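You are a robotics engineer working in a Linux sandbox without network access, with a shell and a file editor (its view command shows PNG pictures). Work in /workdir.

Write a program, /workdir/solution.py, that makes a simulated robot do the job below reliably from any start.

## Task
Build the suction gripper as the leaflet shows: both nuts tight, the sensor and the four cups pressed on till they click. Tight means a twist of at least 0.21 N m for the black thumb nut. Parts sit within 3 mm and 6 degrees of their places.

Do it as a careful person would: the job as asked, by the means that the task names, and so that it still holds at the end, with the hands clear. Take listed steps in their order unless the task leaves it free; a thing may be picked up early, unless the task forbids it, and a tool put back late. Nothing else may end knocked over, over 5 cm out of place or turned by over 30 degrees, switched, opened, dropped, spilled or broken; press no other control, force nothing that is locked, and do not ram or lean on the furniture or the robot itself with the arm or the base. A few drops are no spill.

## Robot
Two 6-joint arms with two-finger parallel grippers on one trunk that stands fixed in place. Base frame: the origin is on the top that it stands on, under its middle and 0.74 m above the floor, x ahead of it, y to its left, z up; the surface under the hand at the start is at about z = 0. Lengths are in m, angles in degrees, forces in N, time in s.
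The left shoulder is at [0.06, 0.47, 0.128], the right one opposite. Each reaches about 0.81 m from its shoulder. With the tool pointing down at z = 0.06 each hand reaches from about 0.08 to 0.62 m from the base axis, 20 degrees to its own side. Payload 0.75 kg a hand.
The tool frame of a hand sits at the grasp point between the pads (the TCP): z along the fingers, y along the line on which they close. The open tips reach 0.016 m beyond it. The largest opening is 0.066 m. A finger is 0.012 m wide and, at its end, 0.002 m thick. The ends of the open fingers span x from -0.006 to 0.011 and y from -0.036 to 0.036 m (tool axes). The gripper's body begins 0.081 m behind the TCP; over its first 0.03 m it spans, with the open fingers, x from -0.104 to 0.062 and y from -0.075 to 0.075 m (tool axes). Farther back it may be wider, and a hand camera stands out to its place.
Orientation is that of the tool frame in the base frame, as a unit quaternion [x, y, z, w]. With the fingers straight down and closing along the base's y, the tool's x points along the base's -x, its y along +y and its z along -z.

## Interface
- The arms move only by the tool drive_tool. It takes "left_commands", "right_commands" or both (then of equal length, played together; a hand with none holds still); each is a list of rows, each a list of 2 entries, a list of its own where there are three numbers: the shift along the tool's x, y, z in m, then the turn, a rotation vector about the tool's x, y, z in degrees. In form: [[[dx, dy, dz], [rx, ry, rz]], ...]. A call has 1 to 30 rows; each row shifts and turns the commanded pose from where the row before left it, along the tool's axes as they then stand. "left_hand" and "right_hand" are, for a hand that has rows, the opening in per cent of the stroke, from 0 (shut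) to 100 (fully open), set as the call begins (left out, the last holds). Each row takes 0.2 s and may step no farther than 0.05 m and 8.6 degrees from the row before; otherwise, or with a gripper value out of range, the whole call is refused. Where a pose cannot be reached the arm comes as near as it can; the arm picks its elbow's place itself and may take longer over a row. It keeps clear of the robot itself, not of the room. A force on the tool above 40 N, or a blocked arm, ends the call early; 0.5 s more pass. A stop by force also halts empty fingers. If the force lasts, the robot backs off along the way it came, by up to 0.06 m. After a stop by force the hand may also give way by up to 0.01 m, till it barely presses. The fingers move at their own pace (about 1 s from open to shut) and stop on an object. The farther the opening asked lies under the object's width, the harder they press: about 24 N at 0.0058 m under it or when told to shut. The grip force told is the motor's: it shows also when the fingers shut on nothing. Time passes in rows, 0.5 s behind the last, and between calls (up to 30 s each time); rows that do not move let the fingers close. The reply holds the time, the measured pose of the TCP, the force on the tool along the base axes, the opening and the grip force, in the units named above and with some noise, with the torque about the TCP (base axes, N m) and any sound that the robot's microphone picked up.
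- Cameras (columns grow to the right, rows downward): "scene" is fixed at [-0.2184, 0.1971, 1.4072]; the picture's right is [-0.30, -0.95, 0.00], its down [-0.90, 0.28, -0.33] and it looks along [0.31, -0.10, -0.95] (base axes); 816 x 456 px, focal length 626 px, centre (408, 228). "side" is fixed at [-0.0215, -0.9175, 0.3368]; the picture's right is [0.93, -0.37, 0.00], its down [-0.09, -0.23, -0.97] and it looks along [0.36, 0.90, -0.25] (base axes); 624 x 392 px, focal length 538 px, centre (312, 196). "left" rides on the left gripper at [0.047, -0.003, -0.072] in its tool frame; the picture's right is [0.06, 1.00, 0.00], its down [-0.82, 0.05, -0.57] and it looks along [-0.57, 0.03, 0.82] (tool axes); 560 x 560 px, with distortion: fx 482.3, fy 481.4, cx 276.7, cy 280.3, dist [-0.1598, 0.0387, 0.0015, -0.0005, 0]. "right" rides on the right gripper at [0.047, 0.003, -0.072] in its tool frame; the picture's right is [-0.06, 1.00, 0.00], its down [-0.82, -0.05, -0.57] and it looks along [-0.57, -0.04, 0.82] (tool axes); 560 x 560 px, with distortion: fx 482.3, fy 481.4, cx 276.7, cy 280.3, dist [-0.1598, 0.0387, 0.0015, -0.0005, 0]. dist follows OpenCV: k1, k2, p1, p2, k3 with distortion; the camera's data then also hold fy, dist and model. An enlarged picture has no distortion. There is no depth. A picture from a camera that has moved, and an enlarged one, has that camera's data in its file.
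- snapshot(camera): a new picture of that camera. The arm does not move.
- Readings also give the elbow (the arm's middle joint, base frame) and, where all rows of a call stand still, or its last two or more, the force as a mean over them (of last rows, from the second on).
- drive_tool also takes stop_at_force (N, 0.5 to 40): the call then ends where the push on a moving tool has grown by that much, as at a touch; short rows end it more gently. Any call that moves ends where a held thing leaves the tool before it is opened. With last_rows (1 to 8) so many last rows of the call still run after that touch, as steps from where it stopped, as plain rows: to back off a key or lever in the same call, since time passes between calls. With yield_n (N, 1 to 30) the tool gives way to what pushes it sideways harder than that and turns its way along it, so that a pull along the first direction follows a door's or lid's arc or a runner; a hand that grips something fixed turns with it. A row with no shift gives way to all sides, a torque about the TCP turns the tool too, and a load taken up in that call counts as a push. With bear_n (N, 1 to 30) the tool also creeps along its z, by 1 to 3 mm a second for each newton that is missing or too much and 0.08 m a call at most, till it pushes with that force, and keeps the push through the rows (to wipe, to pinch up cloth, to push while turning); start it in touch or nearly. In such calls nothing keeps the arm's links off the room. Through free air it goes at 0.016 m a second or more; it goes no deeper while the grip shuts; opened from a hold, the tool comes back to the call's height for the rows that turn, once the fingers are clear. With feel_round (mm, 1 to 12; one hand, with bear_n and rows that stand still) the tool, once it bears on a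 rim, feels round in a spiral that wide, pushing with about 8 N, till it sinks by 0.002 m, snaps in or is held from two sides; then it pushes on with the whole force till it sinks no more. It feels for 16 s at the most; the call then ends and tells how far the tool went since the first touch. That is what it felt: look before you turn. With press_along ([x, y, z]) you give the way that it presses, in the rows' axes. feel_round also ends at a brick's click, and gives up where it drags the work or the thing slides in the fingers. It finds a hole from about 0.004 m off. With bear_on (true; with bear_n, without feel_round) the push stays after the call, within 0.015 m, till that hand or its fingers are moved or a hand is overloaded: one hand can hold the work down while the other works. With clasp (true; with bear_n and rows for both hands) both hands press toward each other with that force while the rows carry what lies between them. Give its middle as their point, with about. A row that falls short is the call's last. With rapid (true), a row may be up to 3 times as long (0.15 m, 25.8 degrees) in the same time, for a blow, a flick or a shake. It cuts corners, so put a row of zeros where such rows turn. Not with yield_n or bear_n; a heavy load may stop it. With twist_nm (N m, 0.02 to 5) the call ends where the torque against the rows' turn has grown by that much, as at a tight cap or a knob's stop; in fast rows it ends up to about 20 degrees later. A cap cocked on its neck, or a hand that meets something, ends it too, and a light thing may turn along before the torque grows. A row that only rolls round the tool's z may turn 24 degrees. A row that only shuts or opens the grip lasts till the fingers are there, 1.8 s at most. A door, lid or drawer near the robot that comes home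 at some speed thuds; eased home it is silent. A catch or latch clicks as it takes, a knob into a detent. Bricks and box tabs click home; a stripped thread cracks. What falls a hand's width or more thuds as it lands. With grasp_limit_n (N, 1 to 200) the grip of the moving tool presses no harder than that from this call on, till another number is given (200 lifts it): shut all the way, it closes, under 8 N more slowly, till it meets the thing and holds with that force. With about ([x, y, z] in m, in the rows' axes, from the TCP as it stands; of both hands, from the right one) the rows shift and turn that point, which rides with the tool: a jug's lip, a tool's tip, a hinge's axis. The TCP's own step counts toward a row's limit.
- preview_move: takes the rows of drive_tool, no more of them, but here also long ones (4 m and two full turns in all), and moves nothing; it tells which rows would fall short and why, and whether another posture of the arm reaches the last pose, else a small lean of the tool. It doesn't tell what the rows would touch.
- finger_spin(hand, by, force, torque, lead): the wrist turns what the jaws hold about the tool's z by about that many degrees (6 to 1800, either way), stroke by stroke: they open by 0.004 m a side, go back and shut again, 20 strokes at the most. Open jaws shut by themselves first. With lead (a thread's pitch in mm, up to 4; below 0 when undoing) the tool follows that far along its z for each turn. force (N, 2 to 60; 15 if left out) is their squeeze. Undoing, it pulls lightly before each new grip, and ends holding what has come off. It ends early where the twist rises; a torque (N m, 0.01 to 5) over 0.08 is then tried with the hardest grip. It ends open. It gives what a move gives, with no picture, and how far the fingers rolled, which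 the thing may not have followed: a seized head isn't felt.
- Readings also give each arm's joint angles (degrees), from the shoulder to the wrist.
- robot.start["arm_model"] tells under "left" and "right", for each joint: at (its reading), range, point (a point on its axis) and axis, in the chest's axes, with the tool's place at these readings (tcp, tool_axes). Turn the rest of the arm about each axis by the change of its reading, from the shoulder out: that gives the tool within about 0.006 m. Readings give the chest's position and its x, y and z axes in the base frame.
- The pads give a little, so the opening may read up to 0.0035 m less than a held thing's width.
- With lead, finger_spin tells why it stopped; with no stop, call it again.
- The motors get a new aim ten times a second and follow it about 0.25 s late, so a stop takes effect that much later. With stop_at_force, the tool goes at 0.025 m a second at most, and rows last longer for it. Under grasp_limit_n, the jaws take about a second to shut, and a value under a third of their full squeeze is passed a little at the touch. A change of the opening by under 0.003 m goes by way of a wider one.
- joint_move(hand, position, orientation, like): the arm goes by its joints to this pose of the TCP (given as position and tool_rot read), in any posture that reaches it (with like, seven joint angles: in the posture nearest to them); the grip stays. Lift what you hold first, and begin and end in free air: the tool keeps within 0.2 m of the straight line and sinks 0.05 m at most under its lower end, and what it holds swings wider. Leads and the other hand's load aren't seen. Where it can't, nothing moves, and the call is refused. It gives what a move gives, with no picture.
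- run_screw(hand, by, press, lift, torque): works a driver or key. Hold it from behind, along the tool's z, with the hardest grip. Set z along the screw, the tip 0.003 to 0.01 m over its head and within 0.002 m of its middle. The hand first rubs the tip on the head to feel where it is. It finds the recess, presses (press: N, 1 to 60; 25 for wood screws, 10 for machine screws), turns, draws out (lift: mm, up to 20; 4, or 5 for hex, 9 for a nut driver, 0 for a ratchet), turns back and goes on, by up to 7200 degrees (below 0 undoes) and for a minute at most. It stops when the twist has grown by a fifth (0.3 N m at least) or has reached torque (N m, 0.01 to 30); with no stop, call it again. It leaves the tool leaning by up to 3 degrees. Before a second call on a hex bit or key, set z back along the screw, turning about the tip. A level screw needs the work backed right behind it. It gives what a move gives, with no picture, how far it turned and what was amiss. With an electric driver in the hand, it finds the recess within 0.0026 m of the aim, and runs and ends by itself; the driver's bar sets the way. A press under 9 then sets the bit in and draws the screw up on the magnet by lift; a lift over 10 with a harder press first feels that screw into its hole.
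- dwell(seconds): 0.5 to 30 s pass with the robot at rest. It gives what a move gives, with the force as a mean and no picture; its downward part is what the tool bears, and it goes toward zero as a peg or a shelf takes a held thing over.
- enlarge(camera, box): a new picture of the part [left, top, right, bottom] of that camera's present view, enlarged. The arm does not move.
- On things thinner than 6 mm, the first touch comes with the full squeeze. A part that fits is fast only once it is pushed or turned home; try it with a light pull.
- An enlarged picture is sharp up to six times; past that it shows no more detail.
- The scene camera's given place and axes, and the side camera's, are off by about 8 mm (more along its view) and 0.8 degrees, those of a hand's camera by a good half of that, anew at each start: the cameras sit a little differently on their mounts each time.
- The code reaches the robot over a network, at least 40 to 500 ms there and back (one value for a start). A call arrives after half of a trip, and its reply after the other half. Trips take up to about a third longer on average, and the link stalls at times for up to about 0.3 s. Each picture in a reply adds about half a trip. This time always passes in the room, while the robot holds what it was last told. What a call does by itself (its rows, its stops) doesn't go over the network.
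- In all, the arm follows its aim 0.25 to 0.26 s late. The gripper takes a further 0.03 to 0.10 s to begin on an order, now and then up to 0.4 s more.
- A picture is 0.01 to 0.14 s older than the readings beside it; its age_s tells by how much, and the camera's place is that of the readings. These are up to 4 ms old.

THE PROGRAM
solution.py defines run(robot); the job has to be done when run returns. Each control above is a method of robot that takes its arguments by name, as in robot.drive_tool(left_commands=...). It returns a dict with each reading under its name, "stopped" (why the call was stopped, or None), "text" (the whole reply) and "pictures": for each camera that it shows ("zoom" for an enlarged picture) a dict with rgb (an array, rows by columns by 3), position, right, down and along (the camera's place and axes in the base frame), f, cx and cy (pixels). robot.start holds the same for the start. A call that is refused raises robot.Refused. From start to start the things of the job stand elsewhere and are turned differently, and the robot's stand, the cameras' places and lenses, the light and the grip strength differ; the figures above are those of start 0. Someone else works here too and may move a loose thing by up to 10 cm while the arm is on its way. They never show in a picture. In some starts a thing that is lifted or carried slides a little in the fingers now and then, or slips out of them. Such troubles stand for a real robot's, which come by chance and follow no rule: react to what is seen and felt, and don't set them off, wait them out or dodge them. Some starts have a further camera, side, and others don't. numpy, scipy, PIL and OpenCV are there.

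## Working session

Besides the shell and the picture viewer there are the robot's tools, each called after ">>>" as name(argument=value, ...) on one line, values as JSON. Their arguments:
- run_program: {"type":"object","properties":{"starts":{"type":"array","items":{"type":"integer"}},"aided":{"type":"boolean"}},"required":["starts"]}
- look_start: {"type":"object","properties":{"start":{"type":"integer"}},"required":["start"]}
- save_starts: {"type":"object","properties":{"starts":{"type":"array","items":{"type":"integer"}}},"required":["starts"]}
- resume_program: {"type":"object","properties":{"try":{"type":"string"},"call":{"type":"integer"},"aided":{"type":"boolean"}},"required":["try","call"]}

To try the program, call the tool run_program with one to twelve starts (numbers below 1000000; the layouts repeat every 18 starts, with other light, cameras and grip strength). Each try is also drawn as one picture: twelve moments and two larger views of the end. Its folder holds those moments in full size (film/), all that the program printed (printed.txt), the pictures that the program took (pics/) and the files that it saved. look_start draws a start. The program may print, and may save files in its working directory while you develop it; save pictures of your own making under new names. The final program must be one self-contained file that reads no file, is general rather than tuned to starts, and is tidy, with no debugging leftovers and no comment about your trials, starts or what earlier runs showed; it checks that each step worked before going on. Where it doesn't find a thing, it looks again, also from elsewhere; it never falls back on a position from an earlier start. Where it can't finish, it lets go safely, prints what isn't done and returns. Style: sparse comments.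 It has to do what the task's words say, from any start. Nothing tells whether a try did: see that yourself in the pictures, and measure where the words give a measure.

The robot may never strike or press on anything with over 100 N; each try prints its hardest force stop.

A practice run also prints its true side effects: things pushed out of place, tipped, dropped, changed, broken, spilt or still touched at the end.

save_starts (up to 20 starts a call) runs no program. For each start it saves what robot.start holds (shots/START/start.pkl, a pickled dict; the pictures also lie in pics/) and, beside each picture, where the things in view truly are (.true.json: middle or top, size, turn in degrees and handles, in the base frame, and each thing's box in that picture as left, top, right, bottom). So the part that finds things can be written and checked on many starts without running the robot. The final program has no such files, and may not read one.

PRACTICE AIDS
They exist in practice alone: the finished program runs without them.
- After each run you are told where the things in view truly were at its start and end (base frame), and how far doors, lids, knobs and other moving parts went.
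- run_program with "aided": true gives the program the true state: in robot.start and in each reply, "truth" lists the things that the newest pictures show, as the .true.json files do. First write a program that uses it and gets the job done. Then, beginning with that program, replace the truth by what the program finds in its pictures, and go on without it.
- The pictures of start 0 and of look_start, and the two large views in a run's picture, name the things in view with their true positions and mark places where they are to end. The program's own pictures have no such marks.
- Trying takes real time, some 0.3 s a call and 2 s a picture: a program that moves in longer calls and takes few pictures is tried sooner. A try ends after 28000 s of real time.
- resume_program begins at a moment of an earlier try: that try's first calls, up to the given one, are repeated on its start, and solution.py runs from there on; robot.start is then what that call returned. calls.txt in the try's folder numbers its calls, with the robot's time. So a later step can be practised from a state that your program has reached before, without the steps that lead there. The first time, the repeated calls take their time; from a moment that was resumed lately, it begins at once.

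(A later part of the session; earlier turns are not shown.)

View /workdir/pics/m0.png

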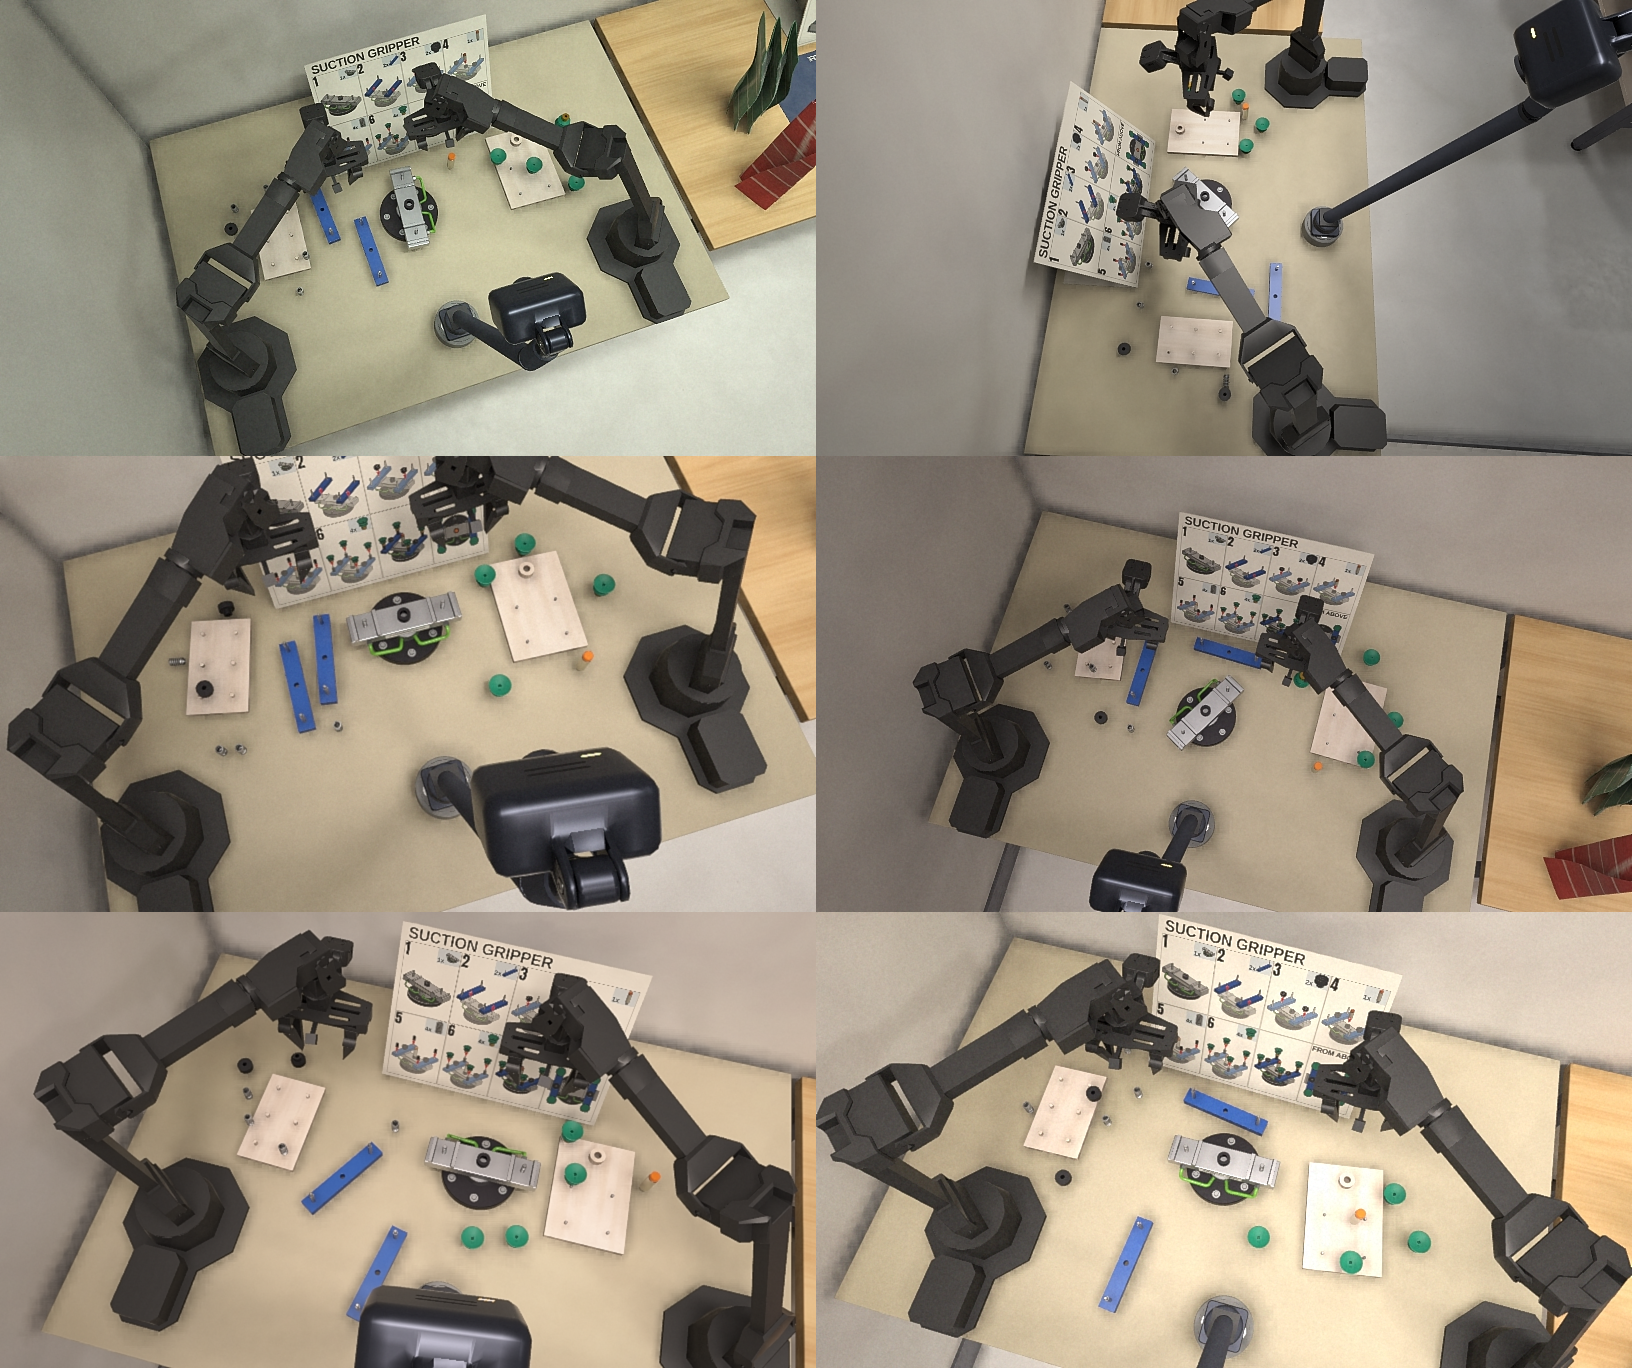

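View /workdir/pics/m1.png

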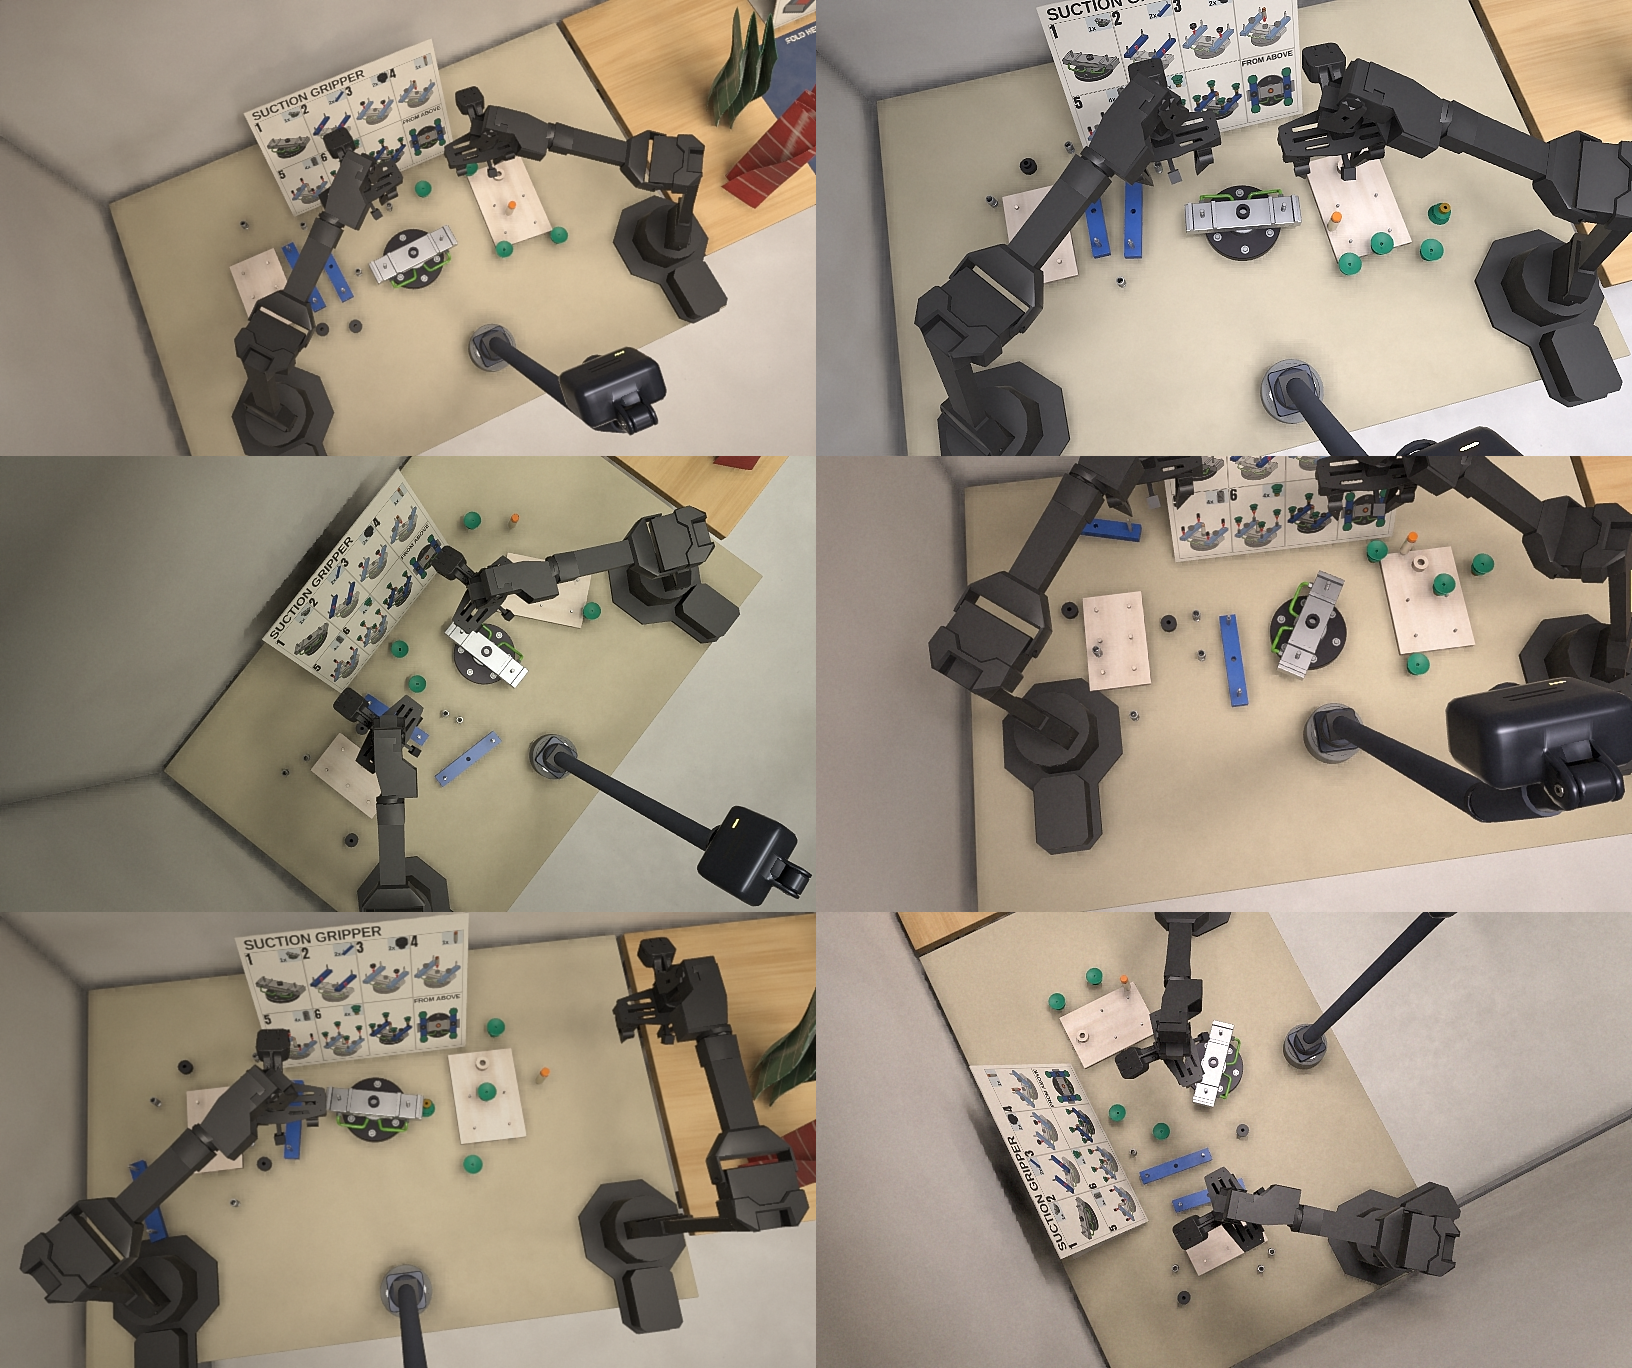

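View /workdir/pics/m2.png

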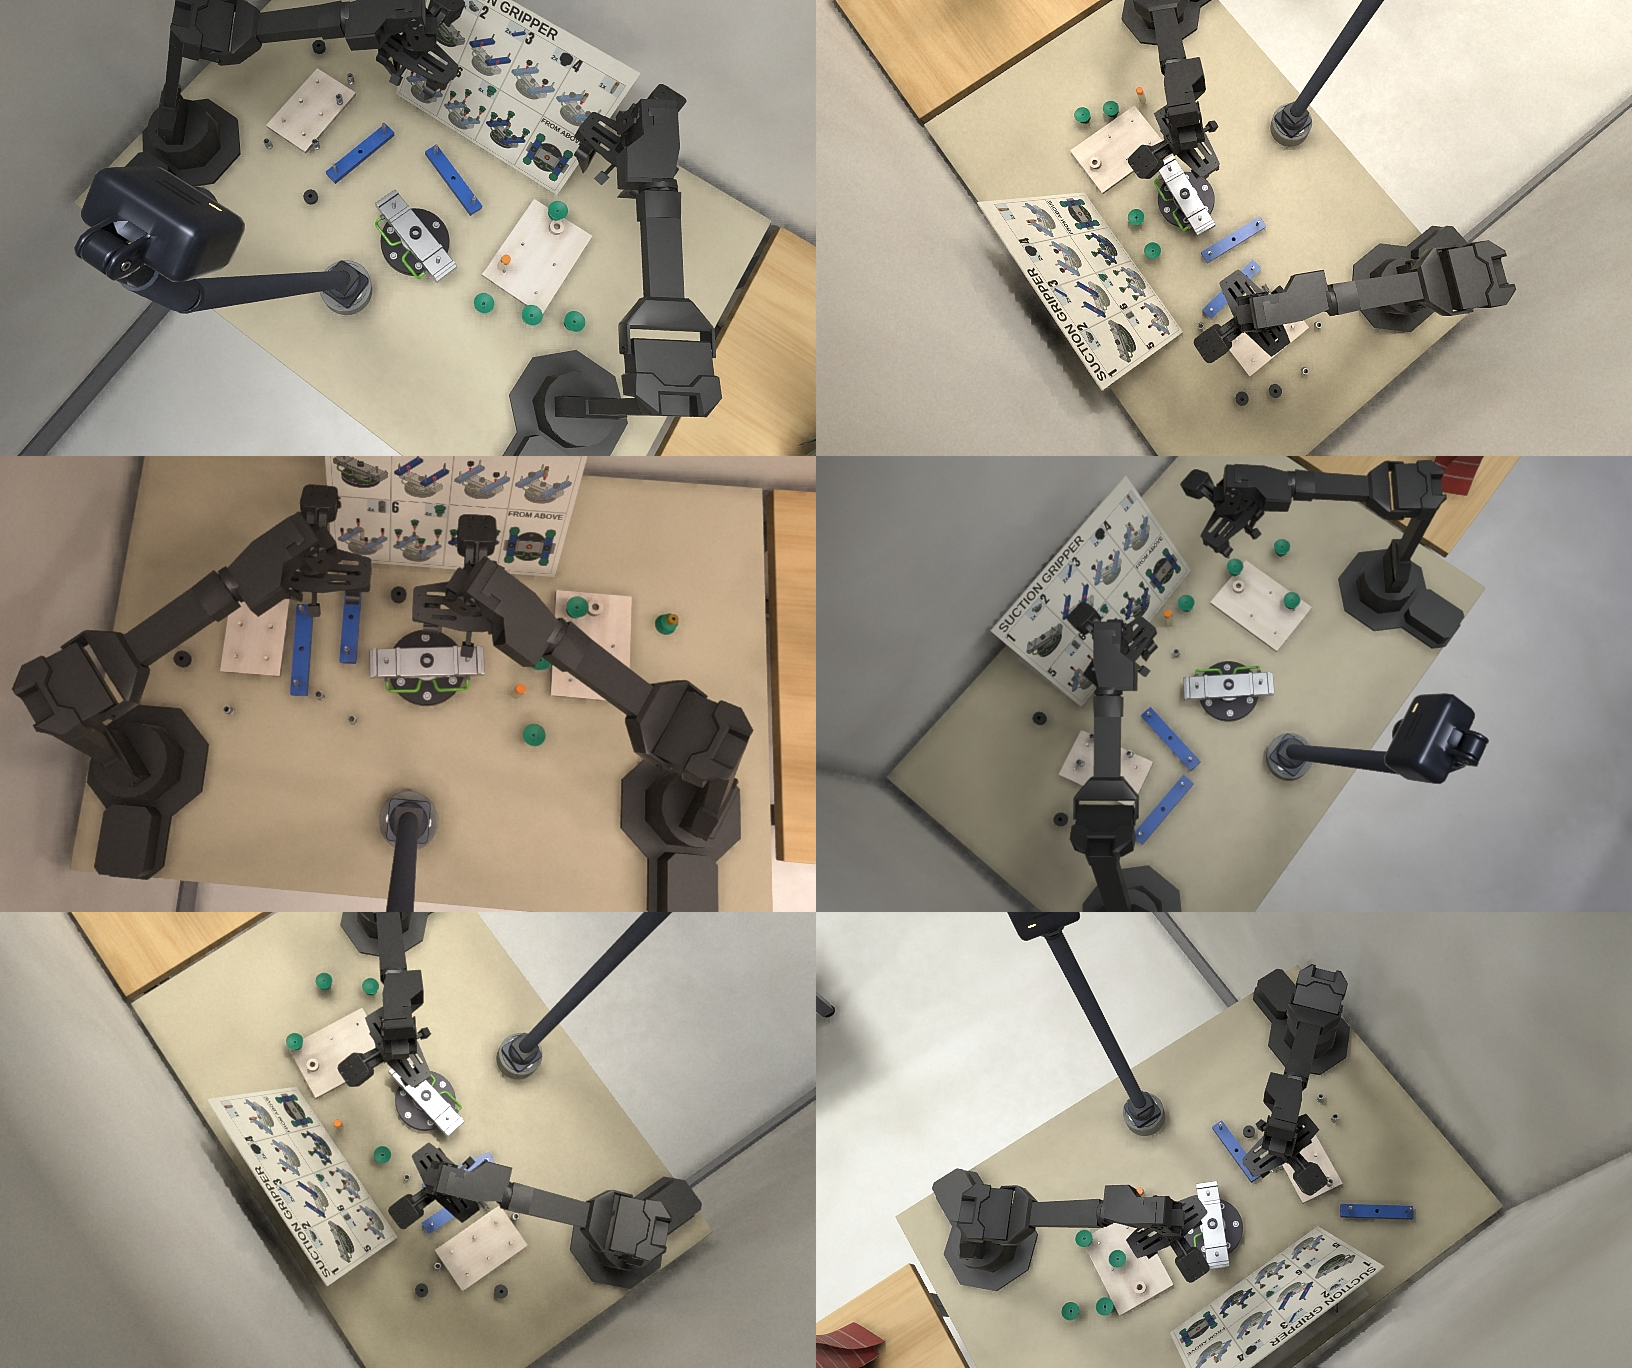

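```bash
cd /workdir; cat > solution.py <<'E'
import numpy as np, cv2, time
from scipy.spatial.transform import Rotation as Rot
def pr(r):
    print(r['text'][:1500]); print('keys',[k for k in r if k not in('text',)], list(r.get('pictures',{})))
def run(robot):
    print([a for a in dir(robot) if not a.startswith('_')])
    r=robot.start
    t=time.time()
    r=robot.joint_move(hand='left',position=[0.3,0.45,0.25],orientation=[0,1,0,0]); pr(r); print(time.time()-t)
    r=robot.joint_move(hand='right',position=[0.3,-0.45,0.25],orientation=[0,1,0,0]); pr(r); print(time.time()-t)
    r=robot.snapshot(camera='scene'); pr(r); print(time.time()-t)
    r=robot.enlarge(camera='scene',box=[295,10,500,180]); pr(r); print(time.time()-t)
    print({k:v for k,v in r['pictures']['zoom'].items() if k!='rgb'}, r['pictures']['zoom']['rgb'].shape)
    r=robot.enlarge(camera='scene',box=[360,160,460,260]); print(time.time()-t)
    print({k:v for k,v in r['pictures']['zoom'].items() if k!='rgb'}, r['pictures']['zoom']['rgb'].shape)
    r=robot.enlarge(camera='scene',box=[200,160,400,310]); print(time.time()-t)
    r=robot.enlarge(camera='side',box=[240,170,380,260]); print(time.time()-t)
    r=robot.enlarge(camera='side',box=[300,200,520,360]); print(time.time()-t)
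    r=robot.drive_tool(left_commands=[[[0,0,0.02],[0,0,0]]]*3); pr(r); print(time.time()-t)
    print(r.get('truth'))
    r=robot.joint_move(hand='right',position=[0.3,-0.05,0.3],orientation=(Rot.from_quat([0,1,0,0])*Rot.from_euler('y',-20,degrees=True)).as_quat().tolist()); pr(r); print(time.time()-t)
    r=robot.snapshot(camera='right'); print(time.time()-t)
    r=robot.enlarge(camera='right',box=[0,0,560,560]); print(time.time()-t)
    print({k:v for k,v in r['pictures']['zoom'].items() if k!='rgb'}, r['pictures']['zoom']['rgb'].shape)
    r=robot.preview_move(left_commands=[[[0,0,0.02],[0,0,0]],[[0,0,0.0],[0,0,170]],[[0,0,0.0],[0,80,0]]]); pr(r)
E
```

```text
(no output)
```

>>> run_program(starts=[0], aided=true)

```text
start 0: the program ran to its end; ended at 10 s after 13 calls; force stops 0; side effects: none; picture: runs/002_start0/film.png
truly, at the start (base frame, m): gripper body middle [0.291, 0.017, 0.044], turned -5.0 degrees; blue cross arm middle [0.229, 0.131, 0.028], turned -89.0 degrees; blue cross arm middle [0.363, 0.213, 0.028], turned -86.0 degrees; stem spring middle [0.43, 0.412, 0.014], turned 62.0 degrees; stem spring middle [0.456, 0.326, 0.014], turned -109.0 degrees; stem spring middle [0.259, 0.279, 0.026], turned 18.0 degrees; stem spring middle [0.184, 0.314, 0.014], turned 28.0 degrees; black thumb nut middle [0.491, 0.257, 0.011], turned 106.0 degrees; black thumb nut middle [0.38, 0.431, 0.011], turned -101.0 degrees; green suction cup middle [0.305, -0.306, 0.031], turned -120.0 degrees; green suction cup middle [0.234, -0.39, 0.019], turned -124.0 degrees; green suction cup middle [0.408, -0.435, 0.019], turned -173.0 degrees; green suction cup middle [0.353, -0.231, 0.031], turned -77.0 degrees; sheet sensor middle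 [0.379, -0.119, 0.034], turned -78.0 degrees; leaflet middle [0.541, -0.052, 0.133], turned -89.0 degrees; spring board middle [0.324, 0.327, 0.012], turned -93.0 degrees
truly, at the end (base frame, m): gripper body middle [0.291, 0.017, 0.044], turned -5.0 degrees; blue cross arm middle [0.229, 0.131, 0.028], turned -89.0 degrees; blue cross arm middle [0.363, 0.213, 0.028], turned -86.0 degrees; stem spring middle [0.43, 0.412, 0.014], turned 62.0 degrees; stem spring middle [0.456, 0.326, 0.014], turned -109.0 degrees; stem spring middle [0.259, 0.279, 0.026], turned 18.0 degrees; stem spring middle [0.184, 0.314, 0.014], turned 28.0 degrees; black thumb nut middle [0.491, 0.257, 0.011], turned 106.0 degrees; black thumb nut middle [0.38, 0.431, 0.011], turned -101.0 degrees; green suction cup middle [0.305, -0.306, 0.031], turned -120.0 degrees; green suction cup middle [0.234, -0.39, 0.019], turned -124.0 degrees; green suction cup middle [0.408, -0.435, 0.019], turned -173.0 degrees; green suction cup middle [0.353, -0.231, 0.031], turned -77.0 degrees; sheet sensor middle [0.379, -0.119, 0.034], turned -78.0 degrees; spring board middle [0.324, 0.327, 0.012], turned -93.0 degrees; leaflet middle [0.541, -0.052, 0.133], turned -89.0 degrees
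34, -0.39, 0.019], 'size': [0.04, 0.04, 0.037], 'yaw': -124.0, 'tilt': 0, 'foot_top_z': [0.0, 0.037]}, {'name': 'green suction cup', 'centre': [0.408, -0.435, 0.019], 'size': [0.04, 0.04, 0.037], 'yaw': -173.0, 'tilt': 180, 'foot_top_z': [0.0, 0.037]}, {'name': 'green suction cup', 'centre': [0.353, -0.231, 0.031], 'size': [0.04, 0.04, 0.037], 'yaw': -77.0, 'tilt': 0, 'foot_top_z': [0.012, 0.049]}, {'name': 'sheet sensor', 'centre': [0.379, -0.119, 0.034], 'size': [0.018, 0.018, 0.068], 'yaw': -78.0, 'tilt': 0, 'foot_top_z': [0.0, 0.068]}, {'name': 'spring board', 'centre': [0.324, 0.327, 0.012], 'size': [0.11, 0.18, 0.024], 'yaw': -93.0, 'tilt': 0, 'foot_top_z': [0.0, 0.024]}, {'name': 'cup board', 'centre': [0.323, -0.295, 0.013], 'size': [0.14, 0.2, 0.026], 'yaw': -92.0, 'tilt': 0, 'foot_top_z': [0.0, 0.026]}]
clock: 9.2
left_position: [0.3003, 0.4497, 0.1875]
left_tool_rot: [-0.002, 1.0, 0.001, -0.006]
left_force: [4.2, -0.3, 3.2]
left_torque: [-0.02, 0.21, 0.03]
left_opening: 0.066
left_finger_force: 0.0
left_joint angles: [4.9, -21.3, 0.0, 119.3, 0.0, 82.7, 5.1]
left_elbow: [0.0068, 0.475, 0.4291]
right_position: [0.3003, -0.051, 0.2936]
right_tool_rot: [-0.004, 0.986, -0.007, 0.169]
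right_force: [-4.7, -10.7, -6.5]
right_torque: [0.08, -0.02, 0.06]
right_opening: 0.066
right_finger_force: 0.0
right_joint angles: [67.6, 23.5, 0.0, 46.6, -18.6, 102.4, 61.9]
right_elbow: [0.1259, -0.3089, 0.3802]
chest position: [0.0, 0.0003, 0.1279]
chest axes: [[1.0, 0.0, 0.0], [0.0, 1.0, 0.0], [0.0, 0.0, 1.0]]
keys ['stopped', 'clock', 'left_position', 'left_tool_rot', 'left_force', 'left_torque', 'left_opening', 'left_finger_force', 'left_joint angles', 'left_elbow', 'right_position', 'right_tool_rot', 'right_force', 'right_torque', 'right_opening', 'right_finger_force', 'right_joint angles', 'right_elbow', 'chest position', 'chest axes', 'truth', 'pictures'] []
14.961702346801758
16.367462158203125
17.545015573501587
{'position': array([ 0.2318, -0.0461,  0.3453]), 'right': array([0.0522, 0.9986, 0.0067]), 'down': array([ 0.578 , -0.0357,  0.8153]), 'along': array([ 0.8143, -0.0386, -0.5791]), 'f': 428.6, 'cx': 275.8, 'cy': 281.7, 'age_s': 0.11} (560, 560, 3)
left hand would fall short: row 3 (row 3: the arm would meet the robot's body; short by 0.0 m and 3.0 degrees; no clear posture reaches the last pose from here; it does with the tool turned by [3.0, 0.0, 15.0] degrees about the base axes)
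keys ['stopped', 'left hand would fall short', 'truth', 'pictures'] []
```

```bash
cd /workdir/runs/002_start0; ls -R . | head -60; cat calls.txt; cut -c1-400 printed.txt | grep -v -E "^(left|right|chest|clock|keys)" ; cut -c1-400 printed.txt | head -30
```

```text
.:
calls.txt
film
film.png
pics
printed.txt
solution.py

./film:
00_0s.png
01_0s.png
02_4s.png
03_4s.png
04_4s.png
05_4s.png
06_9s.png
07_9s.png
08_9s.png
09_9s.png
10_10s.png
11_10s.png

./pics:
000_left.json
000_left.png
000_right.json
000_right.png
000_scene.json
000_scene.png
000_side.json
000_side.png
003_scene.json
003_scene.png
004_zoom.json
004_zoom.png
005_zoom.json
005_zoom.png
006_zoom.json
006_zoom.png
007_zoom.json
007_zoom.png
008_zoom.json
008_zoom.png
011_right.json
011_right.png
013_zoom.json
013_zoom.png
1 1.9 s joint_move
2 4.0 s joint_move
3 4.2 s snapshot
4 4.5 s enlarge
5 4.8 s enlarge
6 5.1 s enlarge
7 5.4 s enlarge
8 5.7 s enlarge
9 7.0 s drive_tool
10 9.2 s joint_move
11 9.3 s snapshot
12 9.6 s enlarge
13 9.9 s preview_move
['Refused', 'start']
1.455702781677246
3.301382303237915
taken
4.762976408004761
2.68 times; it has an f, cx and cy of its own
6.025758981704712
{'position': array([-0.2184,  0.1971,  1.4072]), 'right': array([-0.3007, -0.9537,  0.    ]), 'down': array([-0.9019,  0.2844, -0.3252]), 'along': array([ 0.3101, -0.0978, -0.9457]), 'f': 1680.3, 'cx': 436.2, 'cy': 584.8, 'age_s': 0.12} (456, 816, 3)
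7.35736083984375
{'position': array([-0.2184,  0.1971,  1.4072]), 'right': array([-0.3007, -0.9537,  0.    ]), 'down': array([-0.9019,  0.2844, -0.3252]), 'along': array([ 0.3101, -0.0978, -0.9457]), 'f': 2856.5, 'cx': 398.9, 'cy': 310.1, 'age_s': 0.13} (456, 816, 3)
8.655044078826904
10.813194513320923
11.827345371246338
13.147462129592896
[{'name': 'gripper body', 'centre': [0.291, 0.017, 0.044], 'size': [0.2, 0.14, 0.087], 'yaw': -5.0, 'tilt': 0, 'foot_top_z': [0.0, 0.087]}, {'name': 'blue cross arm', 'centre': [0.229, 0.131, 0.028], 'size': [0.03, 0.17, 0.055], 'yaw': -89.0, 'tilt': 0, 'foot_top_z': [0.0, 0.055]}, {'name': 'blue cross arm', 'centre': [0.363, 0.213, 0.028], 'size': [0.03, 0.17, 0.055], 'yaw': -86.0, 'tilt': 0, 'fo
14.961702346801758
16.367462158203125
17.545015573501587
{'position': array([ 0.2318, -0.0461,  0.3453]), 'right': array([0.0522, 0.9986, 0.0067]), 'down': array([ 0.578 , -0.0357,  0.8153]), 'along': array([ 0.8143, -0.0386, -0.5791]), 'f': 428.6, 'cx': 275.8, 'cy': 281.7, 'age_s': 0.11} (560, 560, 3)
['Refused', 'start']
clock: 1.9
left_position: [0.302, 0.4484, 0.2458]
left_tool_rot: [-0.002, 1.0, 0.001, -0.01]
left_force: [5.9, -0.9, 5.0]
left_torque: [-0.03, 0.26, 0.02]
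left_opening: 0.066
left_finger_force: 0.0
left_joint angles: [5.1, -21.1, 0.0, 108.0, 0.0, 94.3, 5.3]
left_elbow: [0.008, 0.4749, 0.4292]
right_position: [0.3474, -0.0704, 0.2329]
right_tool_rot: [-0.001, 1.0, -0.005, -0.003]
right_force: [3.4, 5.0, 3.7]
right_torque: [-0.17, 0.07, -0.01]
right_opening: 0.066
right_finger_force: 0.1
right_joint angles: [54.3, 30.9, 0.0, 44.2, 0.0, 105.7, 54.2]
right_elbow: [0.18, -0.3042, 0.355]
chest position: [0.0, 0.0003, 0.1279]
chest axes: [[1.0, 0.0001, 0.0], [-0.0001, 1.0, 0.0], [0.0, 0.0, 1.0]]
keys ['stopped', 'clock', 'left_position', 'left_tool_rot', 'left_force', 'left_torque', 'left_opening', 'left_finger_force', 'left_joint angles', 'left_elbow', 'right_position', 'right_tool_rot', 'right_force', 'right_torque', 'right_opening', 'right_finger_force', 'right_joint angles', 'right_elbow', 'chest position', 'chest axes', 'truth', 'pictures'] []
1.455702781677246
clock: 4.0
left_position: [0.3015, 0.4489, 0.2453]
left_tool_rot: [-0.003, 1.0, 0.001, -0.01]
left_force: [6.0, -0.5, 3.8]
left_torque: [0.0, 0.22, 0.05]
left_opening: 0.066
left_finger_force: 0.1
left_joint angles: [5.0, -21.2, 0.0, 108.2, 0.0, 94.3, 5.2]
```

View /workdir/runs/002_start0/pics/004_zoom.png

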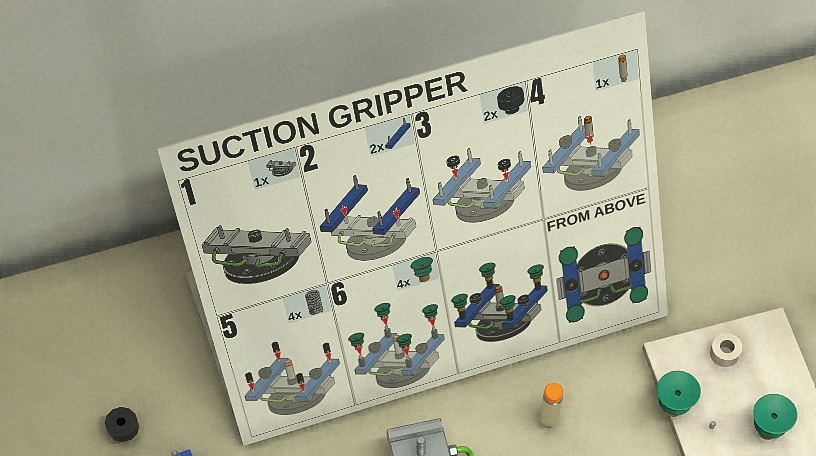

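View /workdir/runs/002_start0/pics/005_zoom.png

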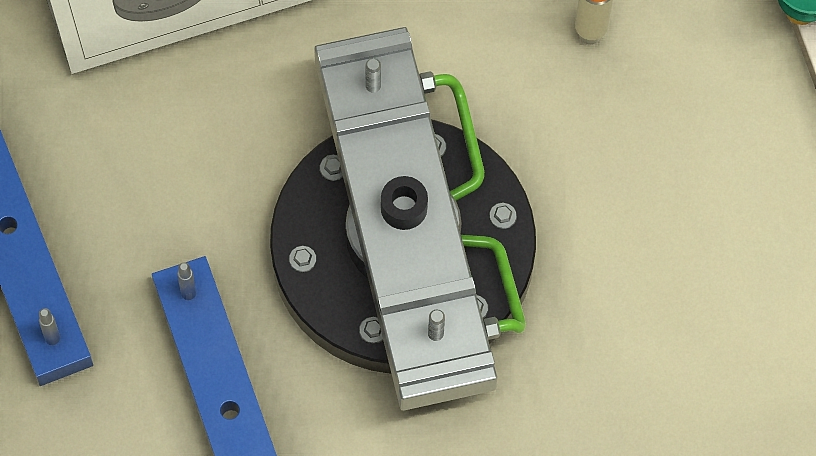

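View /workdir/runs/002_start0/pics/007_zoom.png

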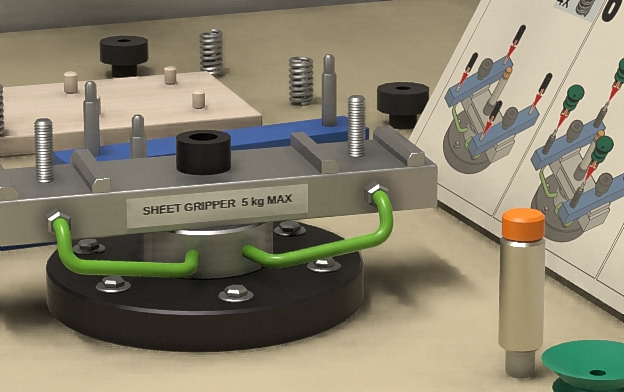

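View /workdir/runs/002_start0/pics/008_zoom.png

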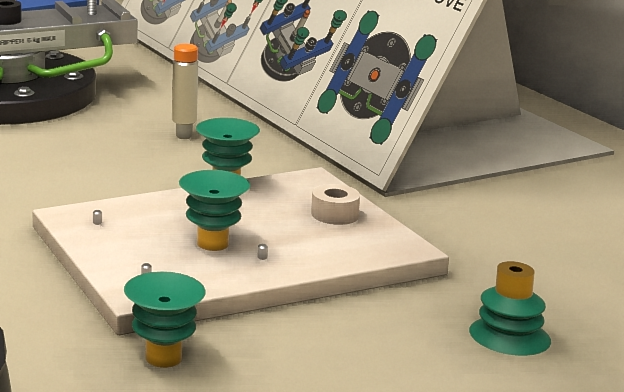

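View /workdir/runs/002_start0/pics/011_right.png

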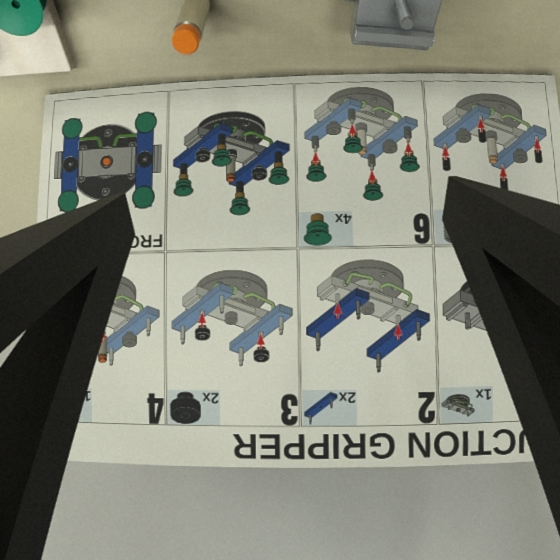

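View /workdir/runs/002_start0/film.png

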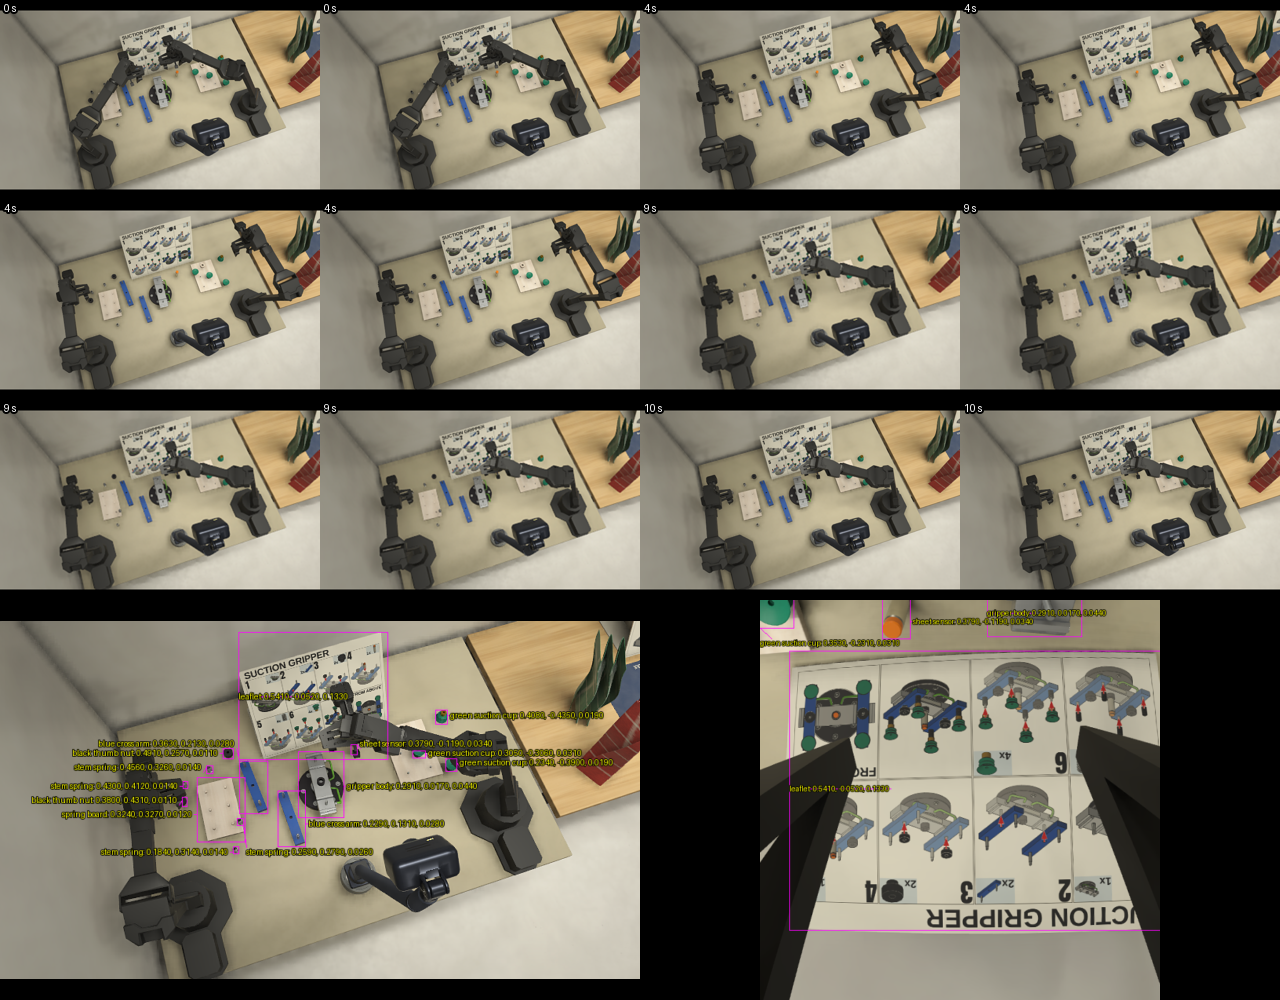

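```bash
mkdir -p /workdir/dev; cd /workdir; cat > solution.py <<'E'
import numpy as np, cv2, time, pickle
from scipy.spatial.transform import Rotation as Rot
LOG=[]
def ori(yaw,tilt=0):
    # yaw: heading the camera looks toward; tilt>0 leans the fingers along that heading
    return Rot.from_euler('z',yaw,degrees=True)*Rot.from_quat([0,1,0,0])*Rot.from_euler('y',-tilt,degrees=True)
def run(robot):
    def call(name,tag='',**k):
        t=time.time()
        try: r=getattr(robot,name)(**k)
        except robot.Refused as e:
            print('refused',name,k,e); return None
        LOG.append((name,tag,k,r))
        return r
    LOG.append(('start','',{},robot.start))
    def show(r,h,tag=''):
        if r: print(tag,r['clock'],r[h+'_position'],r[h+'_tool_rot'],r[h+'_force'],r[h+'_joint angles'],r['stopped'])
    def jm(h,p,R): 
        r=call('joint_move',hand=h,position=list(map(float,p)),orientation=R.as_quat().tolist()); show(r,h,'jm %s'%np.round(p,3)); return r
    jm('right',[0.3,-0.45,0.25],ori(0))
    B=np.array([0.291,0.017,0.05])
    for yaw,tilt,d,h in [(-60,0,0.04,0.13),(-60,0,0.08,0.13),(-100,0,0.06,0.13),(-140,0,0.05,0.13),(-20,0,0.06,0.13),(20,0,0.06,0.13),(60,0,0.04,0.13),(100,0,0.0,0.13),(-180,0,0.0,0.13),
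                         (-60,20,0.1,0.1),(-60,35,0.1,0.08),(-90,45,0.12,0.07),(-20,35,0.12,0.07),(100,-25,0.0,0.16),(140,-35,0.0,0.16),(-60,0,0.1,0.2)]:
        a=np.radians(yaw)
        p=B+[-d*np.cos(a),-d*np.sin(a),h]
        if jm('left',p,ori(yaw,tilt)):
            call('snapshot',camera='left',tag='view')
    jm('left',[0.26,0.08,0.17],ori(-60))
    call('snapshot',camera='left',tag='small')
    for i in range(3): show(call('drive_tool',left_commands=[[[0,0,0],[0,0,0]]]*2),'left','zero')
    for ax in range(3):
        for s in [1,1,1,1,1,1,-1,-1,-1,-1,-1,-1,-1,-1]:
            d=[0,0,0]; d[ax]=0.001*s
            show(call('drive_tool',left_commands=[[d,[0,0,0]]]),'left','step %d %d'%(ax,s))
            if ax==1: call('snapshot',camera='left',tag='small')
    jm('left',[0.26,0.08,0.17],ori(-60))
    jm('left',[0.26,0.08,0.17],ori(-60))
    # the grippers seen from the side
    jm('left',[0.25,0.12,0.25],ori(0))
    jm('right',[0.25,-0.15,0.33],ori(90,55))
    call('snapshot',camera='right',tag='grip')
    jm('left',[0.25,0.12,0.25],ori(-90))
    call('snapshot',camera='right',tag='grip')
    call('drive_tool',left_commands=[[[0,0,0],[0,0,0]]]*6,left_hand=0)
    call('snapshot',camera='right',tag='grip')
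    call('snapshot',camera='left',tag='grip')
    for o in (25,50,75,100):
        r=call('drive_tool',left_commands=[[[0,0,0],[0,0,0]]]*4,left_hand=o); print(o,r['left_opening'])
        call('snapshot',camera='left',tag='fing')
    pickle.dump(LOG,open('log.pkl','wb'))
E
```

```text
(no output)
```

>>> run_program(starts=[0], aided=true)

```text
start 0: the program ran to its end; ended at 111 s after 112 calls; force stops 0; side effects: none; picture: runs/003_start0/film.png
truly, at the start (base frame, m): gripper body middle [0.291, 0.017, 0.044], turned -5.0 degrees; blue cross arm middle [0.229, 0.131, 0.028], turned -89.0 degrees; blue cross arm middle [0.363, 0.213, 0.028], turned -86.0 degrees; stem spring middle [0.43, 0.412, 0.014], turned 62.0 degrees; stem spring middle [0.456, 0.326, 0.014], turned -109.0 degrees; stem spring middle [0.259, 0.279, 0.026], turned 18.0 degrees; stem spring middle [0.184, 0.314, 0.014], turned 28.0 degrees; black thumb nut middle [0.491, 0.257, 0.011], turned 106.0 degrees; black thumb nut middle [0.38, 0.431, 0.011], turned -101.0 degrees; green suction cup middle [0.305, -0.306, 0.031], turned -120.0 degrees; green suction cup middle [0.234, -0.39, 0.019], turned -124.0 degrees; green suction cup middle [0.408, -0.435, 0.019], turned -173.0 degrees; green suction cup middle [0.353, -0.231, 0.031], turned -77.0 degrees; sheet sensor middle [0.379, -0.119, 0.034], turned -78.0 degrees; leaflet middle [0.541, -0.052, 0.133], turned -89.0 degrees; spring board middle [0.324, 0.327, 0.012], turned -93.0 degrees
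truly, at the end (base frame, m): gripper body middle [0.291, 0.017, 0.044], turned -5.0 degrees; blue cross arm middle [0.229, 0.131, 0.028], turned -89.0 degrees; blue cross arm middle [0.363, 0.213, 0.028], turned -86.0 degrees; stem spring middle [0.43, 0.412, 0.014], turned 62.0 degrees; stem spring middle [0.456, 0.326, 0.014], turned -109.0 degrees; stem spring middle [0.259, 0.279, 0.026], turned 18.0 degrees; stem spring middle [0.184, 0.314, 0.014], turned 28.0 degrees; black thumb nut middle [0.491, 0.257, 0.011], turned 106.0 degrees; black thumb nut middle [0.38, 0.431, 0.011], turned -101.0 degrees; green suction cup middle [0.305, -0.306, 0.031], turned -120.0 degrees; green suction cup middle [0.234, -0.39, 0.019], turned -124.0 degrees; green suction cup middle [0.408, -0.435, 0.019], turned -173.0 degrees; green suction cup middle [0.353, -0.231, 0.031], turned -77.0 degrees; sheet sensor middle [0.379, -0.119, 0.034], turned -78.0 degrees; spring board middle [0.324, 0.327, 0.012], turned -93.0 degrees; cup board middle [0.323, -0.295, 0.013], turned -92.0 degrees
 [63.1, 16.9, 0.0, 79.5, -0.1, 84.5, 3.1] None
step 2 1 80.3 [0.259, 0.0784, 0.1648] [0.5, 0.866, 0.004, -0.006] [-1.0, 1.4, 1.4] [63.1, 16.9, 0.0, 79.5, -0.1, 84.5, 3.1] None
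step 2 1 81.3 [0.2591, 0.0781, 0.1646] [0.5, 0.866, 0.004, -0.006] [-0.1, 2.2, 2.3] [63.1, 16.9, 0.0, 79.5, -0.1, 84.4, 3.1] None
step 2 1 82.2 [0.2594, 0.0775, 0.164] [0.5, 0.866, 0.003, -0.004] [0.9, -1.3, 4.2] [63.1, 16.9, 0.0, 79.5, -0.1, 84.2, 3.1] None
step 2 1 83.2 [0.2594, 0.0774, 0.1638] [0.5, 0.866, 0.003, -0.004] [1.3, -0.7, 2.8] [63.1, 16.9, 0.0, 79.6, -0.1, 84.1, 3.1] None
step 2 1 84.1 [0.2591, 0.0775, 0.162] [0.5, 0.866, 0.003, -0.003] [2.5, -3.1, 3.4] [63.1, 16.9, 0.0, 79.9, -0.1, 83.7, 3.1] None
step 2 -1 85.0 [0.259, 0.0776, 0.1617] [0.5, 0.866, 0.003, -0.004] [1.7, -2.0, 3.8] [63.1, 17.0, 0.0, 80.0, -0.1, 83.7, 3.1] None
step 2 -1 85.9 [0.2592, 0.0778, 0.1614] [0.5, 0.866, 0.003, -0.004] [0.5, -0.3, 1.3] [63.1, 17.0, 0.0, 80.0, -0.1, 83.7, 3.1] None
step 2 -1 86.8 [0.2592, 0.0778, 0.1613] [0.5, 0.866, 0.004, -0.005] [-1.4, 3.5, -0.7] [63.1, 17.0, 0.0, 80.0, -0.1, 83.7, 3.1] None
step 2 -1 87.7 [0.259, 0.078, 0.1613] [0.5, 0.866, 0.004, -0.005] [-2.7, 4.1, -1.1] [63.1, 17.0, 0.0, 80.0, -0.1, 83.8, 3.1] None
step 2 -1 88.6 [0.2586, 0.0789, 0.1615] [0.5, 0.866, 0.005, -0.008] [-4.1, 7.9, -3.1] [63.1, 17.0, 0.0, 80.0, -0.1, 84.2, 3.1] None
step 2 -1 89.5 [0.2586, 0.0788, 0.1617] [0.5, 0.866, 0.005, -0.008] [-4.2, 6.9, -3.1] [63.1, 17.0, 0.0, 79.9, -0.1, 84.2, 3.1] None
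step 2 -1 90.3 [0.2584, 0.0791, 0.1623] [0.5, 0.866, 0.006, -0.009] [-4.1, 8.6, -4.6] [63.1, 17.0, 0.0, 79.8, -0.1, 84.5, 3.1] None
step 2 -1 91.3 [0.2585, 0.0788, 0.1638] [0.5, 0.866, 0.006, -0.009] [-3.5, 8.7, -3.1] [63.1, 17.0, 0.0, 79.5, -0.1, 84.7, 3.1] None
jm [0.26 0.08 0.17] 92.2 [0.2586, 0.0789, 0.1631] [0.5, 0.866, 0.006, -0.009] [2.2, -5.5, 3.8] [63.1, 17.0, 0.0, 79.6, -0.1, 84.6, 3.1] None
jm [0.26 0.08 0.17] 93.1 [0.2587, 0.0791, 0.1628] [0.5, 0.866, 0.006, -0.009] [1.7, -4.5, 2.5] [63.1, 17.0, 0.0, 79.7, -0.1, 84.5, 3.1] None
jm [0.25 0.12 0.25] 94.7 [0.2504, 0.117, 0.2306] [0.005, 1.0, 0.022, -0.011] [-0.8, 0.1, -5.0] [61.7, 10.2, 0.0, 76.5, 0.0, 96.2, 61.1] None
jm [ 0.25 -0.15  0.33] 96.5 [0.2501, -0.153, 0.3267] [-0.628, 0.632, 0.324, 0.319] [-2.2, -2.6, 0.7] [39.1, -21.3, 0.0, 108.5, 45.9, 61.4, -61.7] None
jm [0.25 0.12 0.25] 98.9 [0.251, 0.1179, 0.2342] [0.705, 0.709, 0.006, -0.02] [-1.0, 1.7, -5.6] [61.5, 9.8, 0.0, 76.3, 0.0, 96.4, -28.3] None
25 0.0158
50 0.033
75 0.0488
100 0.066
```

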